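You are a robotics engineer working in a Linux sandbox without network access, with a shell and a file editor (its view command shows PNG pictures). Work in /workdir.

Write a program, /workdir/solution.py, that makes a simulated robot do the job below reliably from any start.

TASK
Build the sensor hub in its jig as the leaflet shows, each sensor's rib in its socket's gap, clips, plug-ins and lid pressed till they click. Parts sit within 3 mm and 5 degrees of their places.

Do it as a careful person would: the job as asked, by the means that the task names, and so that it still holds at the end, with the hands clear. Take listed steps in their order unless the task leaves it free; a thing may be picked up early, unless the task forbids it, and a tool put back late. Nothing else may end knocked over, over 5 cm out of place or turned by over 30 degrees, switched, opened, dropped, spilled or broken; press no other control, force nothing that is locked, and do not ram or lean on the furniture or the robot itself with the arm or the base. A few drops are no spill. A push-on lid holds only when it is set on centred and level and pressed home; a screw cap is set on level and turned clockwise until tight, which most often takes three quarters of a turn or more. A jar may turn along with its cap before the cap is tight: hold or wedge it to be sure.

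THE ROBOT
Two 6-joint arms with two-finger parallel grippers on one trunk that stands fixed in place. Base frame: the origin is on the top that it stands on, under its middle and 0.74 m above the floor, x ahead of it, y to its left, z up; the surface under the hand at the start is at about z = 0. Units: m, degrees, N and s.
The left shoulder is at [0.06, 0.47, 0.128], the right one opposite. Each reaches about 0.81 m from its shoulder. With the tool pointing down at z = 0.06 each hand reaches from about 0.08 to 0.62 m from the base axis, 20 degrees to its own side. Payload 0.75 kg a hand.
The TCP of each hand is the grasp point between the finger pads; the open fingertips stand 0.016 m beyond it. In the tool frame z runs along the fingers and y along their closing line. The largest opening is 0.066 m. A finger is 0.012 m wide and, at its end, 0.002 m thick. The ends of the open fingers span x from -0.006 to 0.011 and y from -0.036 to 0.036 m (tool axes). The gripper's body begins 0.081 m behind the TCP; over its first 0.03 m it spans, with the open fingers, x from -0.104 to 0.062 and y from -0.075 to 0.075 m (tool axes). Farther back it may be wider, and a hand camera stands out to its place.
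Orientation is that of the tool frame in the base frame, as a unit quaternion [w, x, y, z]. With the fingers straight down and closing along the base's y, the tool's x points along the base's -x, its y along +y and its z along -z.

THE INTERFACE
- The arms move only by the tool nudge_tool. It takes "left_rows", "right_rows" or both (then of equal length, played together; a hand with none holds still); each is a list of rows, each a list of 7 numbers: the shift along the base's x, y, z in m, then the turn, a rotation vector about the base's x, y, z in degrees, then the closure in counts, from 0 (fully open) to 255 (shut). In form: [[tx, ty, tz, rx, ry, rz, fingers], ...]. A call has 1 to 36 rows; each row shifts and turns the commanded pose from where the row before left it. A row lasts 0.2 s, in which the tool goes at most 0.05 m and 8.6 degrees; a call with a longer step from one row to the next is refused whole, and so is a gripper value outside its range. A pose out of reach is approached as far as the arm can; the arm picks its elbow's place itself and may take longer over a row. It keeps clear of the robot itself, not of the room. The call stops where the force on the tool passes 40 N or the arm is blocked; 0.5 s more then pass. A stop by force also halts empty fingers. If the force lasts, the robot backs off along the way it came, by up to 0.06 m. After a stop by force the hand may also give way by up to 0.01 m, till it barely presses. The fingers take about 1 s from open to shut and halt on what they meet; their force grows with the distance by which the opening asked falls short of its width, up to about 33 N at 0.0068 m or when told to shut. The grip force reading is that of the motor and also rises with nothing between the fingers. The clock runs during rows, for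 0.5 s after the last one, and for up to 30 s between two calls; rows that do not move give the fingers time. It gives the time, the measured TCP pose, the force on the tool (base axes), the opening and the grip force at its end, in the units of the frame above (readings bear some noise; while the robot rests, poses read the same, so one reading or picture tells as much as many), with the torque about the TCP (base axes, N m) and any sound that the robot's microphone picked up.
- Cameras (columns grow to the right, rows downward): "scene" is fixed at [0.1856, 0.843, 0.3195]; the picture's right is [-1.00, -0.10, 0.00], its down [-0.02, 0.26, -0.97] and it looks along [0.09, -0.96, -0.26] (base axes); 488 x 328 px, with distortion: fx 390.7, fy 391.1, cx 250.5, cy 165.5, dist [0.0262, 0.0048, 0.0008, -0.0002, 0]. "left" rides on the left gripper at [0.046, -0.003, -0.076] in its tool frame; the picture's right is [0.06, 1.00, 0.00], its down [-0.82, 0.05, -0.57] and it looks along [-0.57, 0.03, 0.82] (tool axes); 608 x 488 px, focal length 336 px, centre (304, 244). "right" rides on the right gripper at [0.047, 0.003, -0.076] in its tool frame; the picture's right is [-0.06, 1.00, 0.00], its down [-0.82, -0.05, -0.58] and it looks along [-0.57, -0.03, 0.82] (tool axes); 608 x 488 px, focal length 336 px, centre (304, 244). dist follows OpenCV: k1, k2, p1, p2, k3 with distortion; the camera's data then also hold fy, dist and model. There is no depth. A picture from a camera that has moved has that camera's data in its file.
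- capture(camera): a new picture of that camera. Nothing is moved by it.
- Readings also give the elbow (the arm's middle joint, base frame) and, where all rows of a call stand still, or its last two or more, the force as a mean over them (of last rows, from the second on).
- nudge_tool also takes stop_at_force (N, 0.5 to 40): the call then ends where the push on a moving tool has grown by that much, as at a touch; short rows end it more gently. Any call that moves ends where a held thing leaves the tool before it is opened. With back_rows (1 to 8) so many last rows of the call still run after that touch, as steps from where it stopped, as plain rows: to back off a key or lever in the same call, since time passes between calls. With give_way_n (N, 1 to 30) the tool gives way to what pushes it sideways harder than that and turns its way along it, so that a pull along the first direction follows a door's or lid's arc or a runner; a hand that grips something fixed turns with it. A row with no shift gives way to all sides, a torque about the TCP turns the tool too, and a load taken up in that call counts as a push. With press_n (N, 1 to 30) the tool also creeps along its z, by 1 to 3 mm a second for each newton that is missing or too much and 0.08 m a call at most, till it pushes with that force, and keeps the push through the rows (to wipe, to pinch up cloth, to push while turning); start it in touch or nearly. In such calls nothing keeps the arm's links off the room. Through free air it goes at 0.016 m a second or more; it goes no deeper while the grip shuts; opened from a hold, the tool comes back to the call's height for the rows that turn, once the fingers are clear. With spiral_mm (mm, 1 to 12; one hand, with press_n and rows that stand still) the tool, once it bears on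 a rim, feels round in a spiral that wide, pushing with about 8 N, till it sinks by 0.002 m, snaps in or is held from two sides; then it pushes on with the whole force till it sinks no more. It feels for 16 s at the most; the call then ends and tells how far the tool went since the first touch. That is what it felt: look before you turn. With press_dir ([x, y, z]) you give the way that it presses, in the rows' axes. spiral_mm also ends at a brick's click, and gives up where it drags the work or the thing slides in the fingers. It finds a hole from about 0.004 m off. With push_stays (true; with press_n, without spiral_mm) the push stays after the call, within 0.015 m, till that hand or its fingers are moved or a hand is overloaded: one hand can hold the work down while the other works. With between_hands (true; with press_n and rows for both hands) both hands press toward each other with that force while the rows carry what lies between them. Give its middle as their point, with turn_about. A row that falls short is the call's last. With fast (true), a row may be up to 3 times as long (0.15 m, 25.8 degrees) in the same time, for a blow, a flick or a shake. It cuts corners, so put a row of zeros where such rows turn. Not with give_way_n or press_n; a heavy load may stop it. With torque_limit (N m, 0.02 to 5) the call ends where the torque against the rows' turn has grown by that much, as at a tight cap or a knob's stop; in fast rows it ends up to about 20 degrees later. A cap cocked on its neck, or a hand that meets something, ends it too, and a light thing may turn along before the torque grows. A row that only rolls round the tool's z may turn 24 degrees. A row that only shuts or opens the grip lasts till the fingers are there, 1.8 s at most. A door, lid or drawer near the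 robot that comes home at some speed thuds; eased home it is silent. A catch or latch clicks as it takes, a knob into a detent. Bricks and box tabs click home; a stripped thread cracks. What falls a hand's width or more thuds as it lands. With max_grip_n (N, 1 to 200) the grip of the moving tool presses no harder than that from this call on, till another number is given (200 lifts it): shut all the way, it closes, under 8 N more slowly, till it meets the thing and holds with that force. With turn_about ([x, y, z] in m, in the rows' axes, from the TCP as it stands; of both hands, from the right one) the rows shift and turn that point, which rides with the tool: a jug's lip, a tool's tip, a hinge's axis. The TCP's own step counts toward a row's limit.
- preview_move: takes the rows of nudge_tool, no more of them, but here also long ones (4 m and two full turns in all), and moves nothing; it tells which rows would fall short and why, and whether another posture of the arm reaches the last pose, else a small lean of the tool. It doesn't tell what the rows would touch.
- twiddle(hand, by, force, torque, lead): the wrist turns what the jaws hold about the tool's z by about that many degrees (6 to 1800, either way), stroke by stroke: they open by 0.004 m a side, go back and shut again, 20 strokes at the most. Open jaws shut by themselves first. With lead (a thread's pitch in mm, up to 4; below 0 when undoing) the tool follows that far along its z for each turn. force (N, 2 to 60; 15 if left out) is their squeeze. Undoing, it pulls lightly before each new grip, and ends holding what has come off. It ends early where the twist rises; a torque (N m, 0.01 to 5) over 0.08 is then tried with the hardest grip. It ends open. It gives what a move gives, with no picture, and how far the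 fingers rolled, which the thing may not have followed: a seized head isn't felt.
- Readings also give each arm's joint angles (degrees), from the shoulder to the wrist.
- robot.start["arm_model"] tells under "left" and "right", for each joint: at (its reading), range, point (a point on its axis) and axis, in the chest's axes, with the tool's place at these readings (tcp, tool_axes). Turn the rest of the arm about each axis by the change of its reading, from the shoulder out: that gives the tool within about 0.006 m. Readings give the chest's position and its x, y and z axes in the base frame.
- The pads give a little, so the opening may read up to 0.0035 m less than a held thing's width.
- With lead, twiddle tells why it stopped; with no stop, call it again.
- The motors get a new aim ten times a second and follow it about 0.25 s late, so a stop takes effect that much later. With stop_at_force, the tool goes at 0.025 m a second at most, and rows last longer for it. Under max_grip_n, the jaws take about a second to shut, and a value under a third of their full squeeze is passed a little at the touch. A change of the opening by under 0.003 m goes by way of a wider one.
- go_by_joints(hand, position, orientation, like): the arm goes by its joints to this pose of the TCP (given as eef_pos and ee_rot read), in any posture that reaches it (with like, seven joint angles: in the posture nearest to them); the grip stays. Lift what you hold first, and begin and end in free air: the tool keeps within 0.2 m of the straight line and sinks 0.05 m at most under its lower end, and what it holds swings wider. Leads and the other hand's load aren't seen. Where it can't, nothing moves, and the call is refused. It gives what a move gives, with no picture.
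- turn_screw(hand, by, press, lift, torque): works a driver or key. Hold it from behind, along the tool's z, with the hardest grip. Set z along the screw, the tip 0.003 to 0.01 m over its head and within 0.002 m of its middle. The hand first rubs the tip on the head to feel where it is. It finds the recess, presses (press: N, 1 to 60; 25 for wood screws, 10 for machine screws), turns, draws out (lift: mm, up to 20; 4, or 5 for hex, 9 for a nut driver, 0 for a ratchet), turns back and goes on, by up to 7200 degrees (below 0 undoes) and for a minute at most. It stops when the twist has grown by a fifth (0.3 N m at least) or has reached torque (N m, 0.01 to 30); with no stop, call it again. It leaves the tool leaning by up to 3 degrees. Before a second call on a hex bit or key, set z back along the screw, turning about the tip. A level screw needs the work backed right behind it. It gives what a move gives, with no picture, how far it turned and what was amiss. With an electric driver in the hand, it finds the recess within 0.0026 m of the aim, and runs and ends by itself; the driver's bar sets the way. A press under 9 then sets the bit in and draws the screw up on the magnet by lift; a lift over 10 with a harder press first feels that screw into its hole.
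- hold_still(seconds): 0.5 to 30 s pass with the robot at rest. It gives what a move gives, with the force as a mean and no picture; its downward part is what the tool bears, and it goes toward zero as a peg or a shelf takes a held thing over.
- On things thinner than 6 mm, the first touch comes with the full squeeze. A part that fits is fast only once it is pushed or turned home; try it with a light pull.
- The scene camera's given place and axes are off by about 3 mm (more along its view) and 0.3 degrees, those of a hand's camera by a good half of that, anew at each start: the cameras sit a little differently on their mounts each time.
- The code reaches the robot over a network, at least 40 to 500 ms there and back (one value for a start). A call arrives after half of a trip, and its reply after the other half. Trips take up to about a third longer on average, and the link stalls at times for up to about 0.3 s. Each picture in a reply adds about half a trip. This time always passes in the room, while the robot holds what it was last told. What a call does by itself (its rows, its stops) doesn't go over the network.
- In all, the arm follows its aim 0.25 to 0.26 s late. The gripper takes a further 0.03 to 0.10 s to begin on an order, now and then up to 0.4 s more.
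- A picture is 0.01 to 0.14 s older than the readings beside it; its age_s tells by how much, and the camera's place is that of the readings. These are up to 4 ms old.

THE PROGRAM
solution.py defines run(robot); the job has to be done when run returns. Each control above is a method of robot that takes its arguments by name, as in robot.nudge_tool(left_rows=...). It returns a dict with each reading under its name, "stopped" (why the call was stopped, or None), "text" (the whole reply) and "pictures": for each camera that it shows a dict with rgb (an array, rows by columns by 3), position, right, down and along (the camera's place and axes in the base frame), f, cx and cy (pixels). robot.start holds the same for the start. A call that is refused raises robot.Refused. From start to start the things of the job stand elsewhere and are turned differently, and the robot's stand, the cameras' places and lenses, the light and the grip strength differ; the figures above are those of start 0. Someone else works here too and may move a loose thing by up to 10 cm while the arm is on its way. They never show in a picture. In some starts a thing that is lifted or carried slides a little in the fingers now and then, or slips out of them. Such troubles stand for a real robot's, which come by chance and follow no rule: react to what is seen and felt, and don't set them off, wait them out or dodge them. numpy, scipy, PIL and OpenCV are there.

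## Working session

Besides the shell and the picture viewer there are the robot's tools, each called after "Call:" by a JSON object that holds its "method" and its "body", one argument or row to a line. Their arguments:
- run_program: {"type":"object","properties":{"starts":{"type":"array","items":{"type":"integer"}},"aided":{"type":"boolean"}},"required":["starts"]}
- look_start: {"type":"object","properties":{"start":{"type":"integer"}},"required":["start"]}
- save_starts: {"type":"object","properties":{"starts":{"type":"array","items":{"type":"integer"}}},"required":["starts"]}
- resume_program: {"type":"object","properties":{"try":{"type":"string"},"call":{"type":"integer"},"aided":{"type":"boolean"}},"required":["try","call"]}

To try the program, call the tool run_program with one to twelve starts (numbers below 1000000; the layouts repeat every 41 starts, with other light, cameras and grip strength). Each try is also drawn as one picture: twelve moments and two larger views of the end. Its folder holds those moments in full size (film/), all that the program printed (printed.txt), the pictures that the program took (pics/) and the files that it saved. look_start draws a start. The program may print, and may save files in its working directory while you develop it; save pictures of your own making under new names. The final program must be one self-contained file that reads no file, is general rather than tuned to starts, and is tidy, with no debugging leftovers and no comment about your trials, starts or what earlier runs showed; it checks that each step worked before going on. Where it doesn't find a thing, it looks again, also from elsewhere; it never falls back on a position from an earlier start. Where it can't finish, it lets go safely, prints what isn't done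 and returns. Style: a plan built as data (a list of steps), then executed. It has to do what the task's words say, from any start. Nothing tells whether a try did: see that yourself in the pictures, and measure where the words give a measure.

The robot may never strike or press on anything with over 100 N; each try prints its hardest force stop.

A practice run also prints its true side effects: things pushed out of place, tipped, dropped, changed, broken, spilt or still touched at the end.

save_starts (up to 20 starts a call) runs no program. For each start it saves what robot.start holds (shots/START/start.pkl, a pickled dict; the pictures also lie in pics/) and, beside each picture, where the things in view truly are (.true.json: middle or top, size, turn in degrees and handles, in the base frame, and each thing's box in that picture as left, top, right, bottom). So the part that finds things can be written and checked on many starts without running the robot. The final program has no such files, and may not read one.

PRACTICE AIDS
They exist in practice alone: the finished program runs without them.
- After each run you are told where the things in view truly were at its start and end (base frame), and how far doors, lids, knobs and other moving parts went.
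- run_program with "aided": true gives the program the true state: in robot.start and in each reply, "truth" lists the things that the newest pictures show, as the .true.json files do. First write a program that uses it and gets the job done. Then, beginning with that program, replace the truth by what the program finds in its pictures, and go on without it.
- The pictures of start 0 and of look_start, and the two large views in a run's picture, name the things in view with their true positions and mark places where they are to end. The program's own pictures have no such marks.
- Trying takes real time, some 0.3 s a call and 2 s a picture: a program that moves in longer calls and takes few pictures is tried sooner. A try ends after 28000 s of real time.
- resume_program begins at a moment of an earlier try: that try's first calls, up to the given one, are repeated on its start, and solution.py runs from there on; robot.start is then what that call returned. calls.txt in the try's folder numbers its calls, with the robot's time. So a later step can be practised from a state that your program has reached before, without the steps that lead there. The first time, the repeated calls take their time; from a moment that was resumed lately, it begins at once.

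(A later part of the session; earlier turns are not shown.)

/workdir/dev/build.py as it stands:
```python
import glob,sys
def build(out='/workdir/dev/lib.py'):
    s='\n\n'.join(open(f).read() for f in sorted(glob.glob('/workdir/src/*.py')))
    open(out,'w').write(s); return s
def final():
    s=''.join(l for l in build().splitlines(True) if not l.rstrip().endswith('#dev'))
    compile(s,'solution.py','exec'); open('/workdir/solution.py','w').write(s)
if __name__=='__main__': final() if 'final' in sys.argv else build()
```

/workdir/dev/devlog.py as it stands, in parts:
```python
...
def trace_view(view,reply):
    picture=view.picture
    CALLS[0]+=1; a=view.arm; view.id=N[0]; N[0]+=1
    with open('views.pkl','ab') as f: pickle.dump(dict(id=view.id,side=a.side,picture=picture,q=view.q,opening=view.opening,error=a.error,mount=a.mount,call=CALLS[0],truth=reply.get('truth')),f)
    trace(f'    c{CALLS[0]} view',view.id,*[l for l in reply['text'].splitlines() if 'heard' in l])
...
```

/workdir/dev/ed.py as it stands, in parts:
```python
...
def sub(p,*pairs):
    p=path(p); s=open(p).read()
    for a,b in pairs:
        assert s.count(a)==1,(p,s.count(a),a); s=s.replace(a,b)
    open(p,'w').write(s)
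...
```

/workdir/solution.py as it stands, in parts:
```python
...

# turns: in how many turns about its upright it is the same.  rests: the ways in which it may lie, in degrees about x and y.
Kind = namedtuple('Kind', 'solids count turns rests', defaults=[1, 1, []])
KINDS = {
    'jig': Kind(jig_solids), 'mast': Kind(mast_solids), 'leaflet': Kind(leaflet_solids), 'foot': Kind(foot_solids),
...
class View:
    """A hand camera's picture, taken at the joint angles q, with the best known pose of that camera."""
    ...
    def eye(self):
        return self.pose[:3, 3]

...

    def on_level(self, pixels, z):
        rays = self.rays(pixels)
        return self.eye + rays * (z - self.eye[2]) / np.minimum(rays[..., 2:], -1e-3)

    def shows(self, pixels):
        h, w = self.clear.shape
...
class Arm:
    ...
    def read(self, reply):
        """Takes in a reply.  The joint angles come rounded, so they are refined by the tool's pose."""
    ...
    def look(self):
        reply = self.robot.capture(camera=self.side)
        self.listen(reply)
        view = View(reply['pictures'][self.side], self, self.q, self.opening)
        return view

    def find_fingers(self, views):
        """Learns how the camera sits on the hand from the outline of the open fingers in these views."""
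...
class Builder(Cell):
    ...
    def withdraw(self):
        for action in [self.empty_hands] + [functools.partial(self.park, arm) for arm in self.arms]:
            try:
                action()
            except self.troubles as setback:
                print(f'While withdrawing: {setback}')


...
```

```bash
cd /workdir && sed -n 1660,2100p solution.py
```

```text
        self.troubles = Setback, robot.Refused
        self.busy_at = np.array(WORK_MIDDLE)
        self.fitted = {}          # the part that each finished step put in
        self.latched = 0          # how many catches hold, by what was heard before this step

    @property
    def clicked(self):
        """Whether the last catch heard during this step took."""
        return self.sounds[-1:] == [1]

    def loose(self, *names):
        return [part for part in self.named(*names) if part not in self.fixed]

    def candidates(self, name, goal):
        """The loose parts of a kind, or only one that is in the goal's way; if none is known, they are looked for."""
        for turn in TOURS:
            if not self.loose(name):
                self.take_stock(self.grand_tour(turn))
        if not self.loose(name):
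            raise Impasse(f'no {name} is to be seen')
        return [part for part in self.loose(name) if norm((part.middle - goal[:3, 3])[:2]) < 0.025] or self.loose(name)

    def choose(self, name, goal):
        """The next move to make, the part that it moves, and whether it ends at the goal."""
        def each(planner):
            return [(planner(self.arms, name, part.pose, goal, self.besides(part), spared), part, planner is plan_move)
                    for part in parts]

        parts, spared = self.candidates(name, goal), RIMS.get(name, 0) + FREEBOARD
        self.busy_at = parts[0].middle
        plans = each(plan_move)
        if min(cost_of(plan[0]) for plan in plans) > 9:
            plans += each(plan_detour)
        best = min(plans, key=lambda plan: cost_of(plan[0]))
        if best[0]:
            return best
        gap = lambda thing: thing.distance(self.busy_at, limit=0.07)
        for part in sorted(self.loose(*GRIPS), key=gap):
            move = gap(part) < 0.07 and plan_shift(self.arms, part, self.besides(part))
            if move:
                return move, part, False
        raise Setback(f'there is no way to grasp the {name}')

    def fetch(self, name, goal):
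        """Takes hold of a part of that kind in a grasp that suits the goal; gives that move."""
        for _ in range(7):
            move, part, direct = self.choose(name, goal)
            self.busy_at = part.middle
            move.arm.tried.append(move.start.tool)
            if self.approach(part, move) and self.grasp(part, move, move.width - 3.5 * MM if direct else 0):
                if direct:
                    return move
                self.set_down(move.arm, move.end.tool @ move.hold, move.width + 2 * move.end.gap)
        raise Setback(f'the {name} will not lie so that it can be fitted')

    def approach(self, part, move):
        """Looks at a part from just above it; tells whether it lies as the move was planned."""
        arm, planned = move.arm, move.start.tool @ move.hold
        if self.park(self.other(arm)) and not all(arm.allows(s.tool, move.width + 2 * s.gap) for s in (move.start, move.end)):
            return False
        T = hover(move.start.tool)
        wide = min(move.width + 0.03, WIDEST)
        roomy = clearance(self.things, *arm.body(arm.joints_for(T)[0], wide), 0.01) > 0.005
        arm.open_to(wide if roomy and arm.allows(T, wide) else move.width + 2 * move.start.gap)
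        if not self.travel(arm, T):
            raise Setback(f'the hand does not get to the {part.name}')
        found = self.refit([arm.look()], part, planned)
        if found.score < 0.55:
            self.things.remove(part)
            raise Setback(f'the {part.name} is not where it was')
        shift = carry(found.pose, part.shape.middle) - part.middle
        as_planned = norm(shift[:2]) < 4.5 * MM and angle_between(planned, found.pose) < 10 * DEG
        part.pose = found.pose if as_planned else raised(found.pose, -shift[2])
        return as_planned

    def grasp(self, part, move, thinnest):
        """Shuts the fingers on a part, and tells so.  A faceted part that they catch by its edges is let go for another try."""
        arm, T = move.arm, part.pose @ inverse(move.hold)
        arm.open_to(move.width + 2 * move.start.gap)
        above = raised(T, 0.016)
        for _ in range(3):
            arm.go(above, 0.008)
            arm.home_in(above, move.start.gap / 4)
            arm.sink(T)
            if norm(arm.miss(T)) < 2.5 * MM and arm.miss(T)[2] < 1.5 * MM:
                break
        if norm(arm.miss(T)) > 4 * MM:
            raise Setback(f'the fingers do not get round the {part.name}')
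        arm.bear(0)
        arm.open_to(0)
        offset = (inverse(arm.pose) @ part.pose - move.hold)[:3, 3]
        if not max(thinnest, 1.2 * MM) < arm.opening < move.width + 1.2 * MM:
            on_edges = KINDS[part.name].turns > 2 and 0 < arm.opening - move.width < 3 * MM
            arm.open_to(move.width + 2 * move.start.gap)
            if not on_edges:
                raise Setback(f'the fingers did not close on the {part.name}')
            part.pose = part.pose @ frame(R=rot_z(7.5 * DEG))
            arm.go(hover(T), 0.008)
            return False
        arm.held = part
        arm.hold = arm.first_hold = shifted(move.hold, offset * (1, 0, 1))
        self.things.remove(part)
        return True

    def carry_to(self, arm, pose):
        arm.go(raised(arm.pose, 0.02), 0.007)
        self.busy_at = pose[:3, 3]
        if not self.travel(arm, pose @ inverse(arm.hold)):
            raise Setback(f'the {arm.held.name} cannot be brought to its place')

    def sight_held(self, arm, view):
        """Sees whether the part sits between the pads as it did, or has slid, or even turned; tells whether it was made out."""
        def settle(T, axes, across, along, pitch):
            doubt = np.array([across, 0.4, along, 0.5, pitch, 0.5]) * spread(1, 1, 1, 1)
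            return fit([view], arm.held.shape, T, doubt, (4, 3, 2), 3, before, self.things, axes)

        def offset(mm):
            found = settle(shifted(before, mm * MM * tool[:, 0]), tool, 0.5, 0.03, 0.1)
            return found, min((norm((found.pose - before)[:3, 3]) / (5 * MM)) ** 2, 0.25)

        def slid(mm):
            unclear = 1 / (norm(np.cross(plumb[:, 2], unit(carry(view.tool, PAD) - view.eye))) + 0.01)
            return settle(shifted(before, mm * MM * plumb[:, 2]), plumb, 0.03, 2, 0.1), (0.07 if mm > 0 else 0.12) * unclear

        if arm.opening < MM:
            raise Setback(f'the {arm.held.name} has left the fingers')
        before, tool = view.tool @ arm.hold, view.tool[:3, :3]
        level = unit(np.cross(UP, tool[:, 1]))
        plumb = np.c_[level, tool[:, 1], np.cross(level, tool[:, 1])]
        found, odds = offset(0)
        if found.crosswise - 4 * odds < 0.7:
            guesses = [(found, odds), *map(offset, (-3, -1.5, 1.5, 3)), *map(slid, (-5, -3, 2, 4, 6, 8))]
            found = max(guesses, key=lambda guess: guess[0].score + guess[0].crosswise - guess[1])[0]
        if found.score + found.crosswise < 0.85:
            turns = [view.tool @ frame(PAD, rot_y(turn * DEG)) @ frame(-PAD) @ arm.hold for turn in range(-60, 61, 3)]
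            starts = search([view], arm.held.shape, turns, 12 * MM, MM, plane=tool.T[::2])[:4]
            swung = max((settle(T, tool, 3, 3, 30) for _, T in starts), key=lambda found: found.merit)
            if swung.score + swung.crosswise > max(found.score + found.crosswise + 0.45, 1.15):
                found = swung
        if found.crosswise > 0.45:
            arm.hold = inverse(view.tool) @ found.pose
        return max(found.crosswise, found.score) > 0.38

    def sight_anchor(self, view, anchor, *hiding):
        """Where the jig or the board is by this view, which makes up for what error the arm has left."""
        found = fit([view], anchor.shape, anchor.pose, spread(1, 0.5, 0.2, 0.5), (8, 4, 2), 4,
                    scene=self.besides(anchor) + list(hiding))
        return found.pose if found.score > 0.4 else anchor.pose

    def let_go(self, arm, pose, opening):
        """Opens the fingers and draws them off a part, which is left at that pose."""
        part, arm.held = arm.held, None
        part.pose = pose
        self.things.append(part)
        arm.bear(0.5)
        arm.open_to(opening)
        arm.go(raised(arm.pose, 0.035), 0.009)
        return part

    def set_down(self, arm, pose, opening):
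        self.carry_to(arm, raised(pose, 0.018))
        self.sight_held(arm, arm.look())
        T = pose @ inverse(arm.hold)
        arm.home_in(raised(T, 0.01), 1.5 * MM)
        arm.sink(raised(T, 3 * MM))
        arm.lower(raised(T, -MM))
        self.let_go(arm, pose, opening)

    def line_up(self, arm, anchor, seat, above, dither):
        """Brings the held part that high over its seat, by eye; gives the tool's pose when it is home."""
        name = arm.held.name
        for _ in range(4):
            view = arm.look()
            if not self.sight_held(arm, view):
                raise Setback(f'the {name} cannot be made out between the fingers')
            slide = arm.hold @ inverse(arm.first_hold)
            if norm(carry(slide, PAD) - PAD) > 6 * MM or tilt_of(slide) > 12 * DEG:
                raise Setback(f'the {name} has slid too far in the fingers')
            home = self.sight_anchor(view, anchor, Thing(name, view.tool @ arm.hold)) @ seat @ inverse(arm.hold)
            home = shifted(home, dither @ np.array([np.cross(UP, home[:3, 1]), home[:3, 1]]) * MM)
            over, point = raised(home, above), arm.hold[:3, 3]
            steady = norm(arm.miss(over, point)) < 6 * MM and angle_between(arm.pose, home) < 2 * DEG
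            arm.home_in(over, 0.5 * MM, point)
            if steady and norm(arm.miss(over, point)[:2]) < 1.5 * MM:
                return home
        raise Setback(f'the {name} cannot be lined up')

    def press(self, arm, forces, enough):
        """Bears on the held part harder and harder till that is enough; tells whether it was."""
        for newtons in forces:
            if enough() or not arm.bear(newtons, arm.hold[:3, 3]):
                break
        return enough()

    def push_in(self, arm, home, step):
        """Lowers the lined-up part and presses it no harder than it takes; tells whether it went in."""
        point = arm.hold[:3, 3]
        height = lambda: -arm.miss(home, point)[2] / MM
        if step.entry > 8:
            arm.lower(raised(home, (step.entry - 6) * MM), point)
            if not self.press(arm, (2, 4), lambda: height() < step.entry - 2):
                return False
            arm.lower(raised(shifted(home, -arm.miss(home, point) * (0.5, 0.5, 0)), -MM), point)
        else:
            arm.lower(home, point)
        if not step.clicks:
            return self.press(arm, (2, 5), lambda: height() < 1.5) or height() < step.entry / 3
        is_home = lambda: self.clicked or height() < -3
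        if not self.press(arm, PRESSES[:2], is_home) and height() < max(step.entry - 1, 3.3):
            self.press(arm, PRESSES[2:], is_home)
        return self.clicked

    def insert(self, arm, anchor, goal, step):
        """Brings the held part home; one that already stands in its place is first just pressed."""
        if step.clicks and in_place(arm.held, raised(goal, MM)):
            if self.press(arm, PRESSES[:4], lambda: self.clicked):
                return
        self.carry_to(arm, raised(goal, (step.entry + 16) * MM))
        silent = 0
        for dither in DITHERS:
            home = self.line_up(arm, anchor, inverse(anchor.pose) @ goal, (step.entry + 4) * MM, dither)
            if self.push_in(arm, home, step):
                return
            silent += -arm.miss(home)[2] < 1.5 * MM
            arm.go(raised(home, (step.entry + 9) * MM), 0.004)
            if silent > 1:
                raise Setback(f'the {step.part} goes down without a click')
        raise Setback(f'the {step.part} will not go in')

    def inspect(self, arm, anchor, part):
        """Looks whether a part that was just let go is in its seat."""
        view = arm.look()
        seat = self.sight_anchor(view, anchor) @ inverse(anchor.pose) @ part.pose
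        found = fit([view], part.shape, seat, spread(1, 0.7, 1, 2), (8, 4, 2), 3, scene=self.besides(part))
        if found.score < 0.45 or not in_place(Thing(part.name, found.pose), seat):
            raise Setback(f'the {part.name} does not seem to sit in its place')
        if part.name == 'board':
            part.pose = nudged(part.pose, twist_between(seat, found.pose) * (1, 1, 0, 0, 0, 1))

    def install(self, step):
        anchor, move = self.named(step.on)[0], self.fetch(step.part, self.goal_of(step))
        arm, goal = move.arm, move.end.tool @ move.hold
        self.insert(arm, anchor, goal, step)
        part = self.let_go(arm, goal, move.width + 2 * min(move.end.gap, 3.5 * MM))
        arm.open_to(move.width + 0.03)
        self.inspect(arm, anchor, part)

    def put_aside(self, arm):
        """Sets down what is held, well out of the way."""
        arm.go(raised(arm.pose, 0.02), 0.007)
        self.sight_held(arm, arm.look())
        pose = plan_landing(arm, self.things)
        if pose is None:
            raise Setback(f'there is no room to set the {arm.held.name} down')
        self.set_down(arm, pose, arm.opening + 8 * MM)

    def empty_hands(self):
        """Gets rid of what is held, and lifts the hands.  A part that has clicked home, or meets the bench early, stays there."""
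        for arm in self.arms:
            if arm.held:
                arm.open_to(0)
                grounded = arm.pose[2, 3] < 0.075 and self.named('jig')[0].distance(arm.pose[:3, 3] * (1, 1, 0)) > 0.03
                if arm.opening < MM:
                    self.busy_at, arm.held = arm.pose[:3, 3] * (1, 1, 0), None
                elif self.clicked or grounded and arm.balked:
                    self.let_go(arm, arm.pose @ arm.hold, arm.opening + 8 * MM)
                else:
                    self.put_aside(arm)
            if arm.pose[2, 3] < 0.1:
                arm.go(arm.aloft(raised(arm.pose, 0.02), 0.02), 0.008)

    def goal_of(self, step):
        return self.named(step.on)[0].pose @ frame(np.array(step.at) * MM)

    def carry_out(self, step):
        """Works at a step till a part is seen to sit in its place and, where it should, was heard to click."""
        goal = self.goal_of(step)
        seated = lambda: [part for part in self.loose(step.part) if in_place(part, goal) and (self.clicked or not step.clicks)]
        for attempt in range(ATTEMPTS):
            try:
                if attempt:
                    self.empty_hands()
                    self.take_stock(self.look_round(self.busy_at))
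                if not seated():
                    self.install(step)
                if seated():
                    return self.finish(step, seated()[0])
            except self.troubles as setback:
                print(f'Trying again: {setback}')
        raise Impasse(f'the {step.part} could not be fitted')

    def finish(self, step, part):
        self.fitted[step] = part
        self.fixed.append(part)
        self.latched += sum(self.sounds)
        self.sounds.clear()

    def secure(self):
        """If a catch was heard to let go, goes over the parts fitted so far, nearest first, till it has taken again."""
        steps = sorted((step for step in self.fitted if step.clicks), key=lambda s: norm(self.fitted[s].middle - self.busy_at))
        for step in steps[1:]:
            if self.latched >= len(steps):
                break
            self.fixed.remove(self.fitted.pop(step))
            goal = self.goal_of(step)
            self.take_stock(self.look_round(goal[:3, 3]))
            standing = [part for part in self.loose(step.part) if in_place(part, goal)]
            if standing and self.press_again(standing[0], goal):
                self.finish(step, standing[0])
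            else:
                self.carry_out(step)
        self.latched = len(steps)

    def press_again(self, part, goal):
        """Presses a part that stands in its place, latched or not; tells whether that went smoothly."""
        try:
            move = self.fetch(part.name, goal)
            self.press(move.arm, PRESSES[:4], lambda: self.clicked)
            self.let_go(move.arm, part.pose, move.width + 2 * move.start.gap)
            return True
        except self.troubles:
            self.empty_hands()
            return False

    def withdraw(self):
        for action in [self.empty_hands] + [functools.partial(self.park, arm) for arm in self.arms]:
            try:
                action()
            except self.troubles as setback:
                print(f'While withdrawing: {setback}')


# ---------------------------------------------------------------------------- the plan

# A part, what it goes on, where (mm), how far above that it first meets its stud or socket, and whether it clicks home.
Step = namedtuple('Step', 'part on at entry clicks')
BOARD_LEVEL = FLOOR + SPACER_HEIGHT
PLAN = [
    *[Step('spacer', 'jig', (*stud, FLOOR), 24, False) for stud in STUDS],
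    Step('board', 'jig', (0, 0, BOARD_LEVEL), 11, False),
    *[Step('clip', 'jig', (*stud, BOARD_LEVEL + BOARD_THICKNESS), 9.5, True) for stud in STUDS],
    *[Step('relay', 'board', (*socket, BOARD_THICKNESS), RIMS['relay'], True) for socket in RELAY_SOCKETS],
    Step('fuse', 'board', (*FUSE_SOCKET, BOARD_THICKNESS), RIMS['fuse'], True),
    Step('block', 'board', (*BLOCK_SOCKET, BOARD_THICKNESS), RIMS['block'], True),
    *[Step('sensor', 'board', (*socket, BOARD_THICKNESS), RIMS['sensor'], True) for socket in SENSOR_SOCKETS],
    Step('lid', 'jig', (0, 0, 14), 6.4, True),
]


def run(robot):
    builder = Builder(robot)
    try:
        builder.survey()
        for step in PLAN:
            builder.secure()
            builder.carry_out(step)
        print('The hub is built.')
    except (Impasse, *builder.troubles) as reason:
        print(f'Stopped: {reason}. Not fitted: ' + ', '.join(step.part for step in PLAN if step not in builder.fitted))
    builder.withdraw()
```

```bash
cd /workdir && grep -n '#dev' src/*.py | cut -c1-170; cat dev/ed.py; cat src/90_plan.py | tail -25
python3 - <<'E'
import ast,re,collections
s=open('/workdir/solution.py').read()
t=ast.parse(s)
# names defined but used once
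words=collections.Counter(re.findall(r'[A-Za-z_][A-Za-z_0-9]*',re.sub(r'""".*?"""','',s,flags=re.S)))
for n in ast.walk(t):
    if isinstance(n,(ast.FunctionDef,ast.ClassDef)) and words[n.name]<2: print('unused def',n.name)
    if isinstance(n,ast.Attribute) and isinstance(n.ctx,ast.Store):
        loads=[m for m in ast.walk(t) if isinstance(m,ast.Attribute) and m.attr==n.attr and isinstance(m.ctx,ast.Load)]
        if not loads: print('attr never read',n.attr,n.lineno)
for n in t.body:
    if isinstance(n,ast.Assign):
        for m in ast.walk(n.targets[0]):
            if isinstance(m,ast.Name) and words[m.id]<2: print('unused const',m.id)
for f in ast.walk(t):
    if isinstance(f,ast.FunctionDef):
        st={m.id for m in ast.walk(f) if isinstance(m,ast.Name) and isinstance(m.ctx,ast.Store)}|{a.arg for a in f.args.args}
        ld={m.id for m in ast.walk(f) if isinstance(m,ast.Name) and isinstance(m.ctx,ast.Load)}
        u=st-ld-{'_','self'}
        if u: print(f.name,u)
print(max(map(len,s.splitlines())), sum(len(l)>130 for l in s.splitlines()))
E
```

```text
src/00_head.py:24:from devlog import trace, trace_move, trace_view, trace_fit, trace_preview, checkpoint, restore  #dev
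src/40_arm.py:62:        self.force = np.array(reply[self.side + '_ft_force'])  #dev
src/40_arm.py:135:            trace_move(self, rows)  #dev
src/40_arm.py:172:        trace_preview(text, len(rows))  #dev
src/40_arm.py:218:            trace('   miss', miss / MM, twist_between(self.pose, T)[3:] / DEG)  #dev
src/40_arm.py:259:        trace_view(view, reply)  #dev
src/40_arm.py:271:        trace('fingers', found.score, twist_between(np.eye(4), found.pose) / spread(1, 1, 1, 1))  #dev
src/55_calibrate.py:54:    trace('jig first', [round(f.score, 2) for f in fits])  #dev
src/55_calibrate.py:62:            trace('jig', view.id, share(view), found.score, twist_between(jig.pose, found.pose) / spread(1, 1, 1, 1))  #dev
src/60_find.py:71:    trace(name, [round(float(f.score), 2) for f in fits])  #dev
src/60_find.py:220:        trace('  spot', (place / MM).round(), len(chosen), {n: round(float(f.score), 2) for n, f in fits.items()})  #dev
src/60_find.py:226:                trace_fit(chosen[:1], name, thing.pose, fits[name].score, 'found')  #dev
src/70_cell.py:60:        trace('tight route', least / MM, enough / MM)  #dev
src/70_cell.py:69:            trace('  arrived', -arm.miss(arm.pose_at(way[-1])) / MM)  #dev
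src/70_cell.py:175:        trace_fit(views[:1], thing.name, found.pose, found.score, 'refit')  #dev
src/70_cell.py:176:        trace('  refit', thing.name, len(views), found.score, twist_between(T, found.pose) / spread(1, 1, 1, 1))  #dev
src/80_skills.py:67:            trace('MOVE', part.name, part.pose[:3, 3] / MM, move.arm.side, 'direct' * direct, move.cost, move.width / MM, np.round([np.arcsin(-s.tool[
src/80_skills.py:104:            trace('  lowered', -arm.miss(T) / MM)  #dev
src/80_skills.py:112:        trace('  gripped', arm.opening / MM, move.width / MM, offset / MM)  #dev
src/80_skills.py:161:        trace('  held', found.crosswise, found.score, twist_between(arm.hold, inverse(view.tool) @ found.pose) / spread(1, 1, 1, 1))  #dev
src/80_skills.py:162:        trace_fit([view], arm.held.name, view.tool @ arm.hold, found.crosswise, 'prior')  #dev
src/80_skills.py:163:        trace_fit([view], arm.held.name, found.pose, found.crosswise, 'held')  #dev
src/80_skills.py:172:        trace('  anchor', found.score, found.count, twist_between(anchor.pose, found.pose) / spread(1, 1, 1, 1))  #dev
src/80_skills.py:173:        trace_fit([view], anchor.name, found.pose, found.score, 'anchor')  #dev
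src/80_skills.py:219:            trace(f'  press{newtons}', -arm.miss(self.home, arm.hold[:3, 3]) / MM)  #dev
src/80_skills.py:226:        self.home = home  #dev
src/80_skills.py:227:        report = lambda tag: trace('  ' + tag, -arm.miss(home, point) / MM, twist_between(home, arm.pose)[3:] / DEG)  #dev
src/80_skills.py:228:        report('hover')  #dev
src/80_skills.py:231:            report('enter')  #dev
src/80_skills.py:237:        report('down')  #dev
src/80_skills.py:247:        self.home = arm.pose  #dev
src/80_skills.py:268:        trace_fit([view], part.name, found.pose, found.score, 'placed')  #dev
src/80_skills.py:269:        trace('PLACED', part.name, found.score, twist_between(seat, found.pose) / spread(1, 1, 1, 1))  #dev
src/80_skills.py:325:                trace('SETBACK', setback)  #dev
src/90_plan.py:20:    builder = restore(robot) or builder  #dev
src/90_plan.py:22:        if robot.start['time_s'] > 1: builder.survey = int  #dev
src/90_plan.py:25:            if step in builder.fitted: continue  #dev
src/90_plan.py:26:            checkpoint(builder, step)  #dev
src/90_plan.py:32:    checkpoint(builder, 'end')  #dev
import glob
def path(p): return glob.glob(f'/workdir/src/*{p}*.py')[0]
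def sub(p,*pairs):
    p=path(p); s=open(p).read()
    for a,b in pairs:
        assert s.count(a)==1,(p,s.count(a),a); s=s.replace(a,b)
    open(p,'w').write(s)
def cut(p,a,b,new):
    """replace from a up to (not including) b"""
    p=path(p); s=open(p).read(); assert s.count(a)==1,(p,s.count(a),a); i=s.index(a); j=s.index(b,i+len(a)) if b else len(s)
    open(p,'w').write(s[:i]+new+s[j:])
def add(p,new): open(path(p),'a').write(new)
    *[Step('clip', 'jig', (*stud, BOARD_LEVEL + BOARD_THICKNESS), 9.5, True) for stud in STUDS],
    *[Step('relay', 'board', (*socket, BOARD_THICKNESS), RIMS['relay'], True) for socket in RELAY_SOCKETS],
    Step('fuse', 'board', (*FUSE_SOCKET, BOARD_THICKNESS), RIMS['fuse'], True),
    Step('block', 'board', (*BLOCK_SOCKET, BOARD_THICKNESS), RIMS['block'], True),
    *[Step('sensor', 'board', (*socket, BOARD_THICKNESS), RIMS['sensor'], True) for socket in SENSOR_SOCKETS],
    Step('lid', 'jig', (0, 0, 14), 6.4, True),
]


def run(robot):
    builder = Builder(robot)
    builder = restore(robot) or builder  #dev
    try:
        if robot.start['time_s'] > 1: builder.survey = int  #dev
        builder.survey()
        for step in PLAN:
            if step in builder.fitted: continue  #dev
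            checkpoint(builder, step)  #dev
            builder.secure()
            builder.carry_out(step)
        print('The hub is built.')
    except (Impasse, *builder.troubles) as reason:
        print(f'Stopped: {reason}. Not fitted: ' + ', '.join(step.part for step in PLAN if step not in builder.fitted))
    checkpoint(builder, 'end')  #dev
    builder.withdraw()
unused def run
unused def on_level
unused def __len__
134 2
```

```bash
cd /workdir/dev && grep -n "on_level" *.py | grep -v "^lib" | head; python3 - <<'E'
from ed import *
sub('30',("""    def on_level(self, pixels, z):
        rays = self.rays(pixels)
        return self.eye + rays * (z - self.eye[2]) / np.minimum(rays[..., 2:], -1e-3)

""",""))
sub('40',("""        view = View(reply['pictures'][self.side], self, self.q, self.opening)
        trace_view(view, reply)  #dev
        return view
""","""        view = View(reply['pictures'][self.side], self, self.q, self.opening)  #dev
        trace_view(view, reply)  #dev
        return view  #dev
        return View(reply['pictures'][self.side], self, self.q, self.opening)
"""))
sub('20',("""# turns: in how many turns about its upright it is the same.  rests: the ways in which it may lie, in degrees about x and y.
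""","""# turns: in how many turns about its upright it is the same.
# rests: the ways in which it may lie, in degrees about x and y.
"""))
sub('80',("""        self.troubles = Setback, robot.Refused
""","""        self.troubles = Setback, robot.Refused, ValueError, cv2.error     # the last two: a fit with nothing to go on
"""),
("""    def withdraw(self):
        for action in [self.empty_hands] + [""","""    def withdraw(self):
        \"\"\"Lets go of whatever is held, in three goes at most, and takes the hands clear.\"\"\"
        for action in [self.empty_hands] * 3 + ["""))
E
cd /workdir && python3 dev/build.py final && grep -n "trace\b\|trace_\|devlog\|checkpoint\|open(" solution.py; awk 'length>125' solution.py | wc -l; python3 -c "import solution"; cp solution.py v/solution_022.py
```

```text
offlib.py:472:    def on_level(self, pixels, z):
227:    def trace(self, eye, rays):
252:        depth, face = self.trace(eye, np.r_[rays, unit(rays - across), unit(rays + across)])
494:            d, face = shape.trace(carry(inverse(T), eye), rays[near] @ T[:3, :3])
17
```

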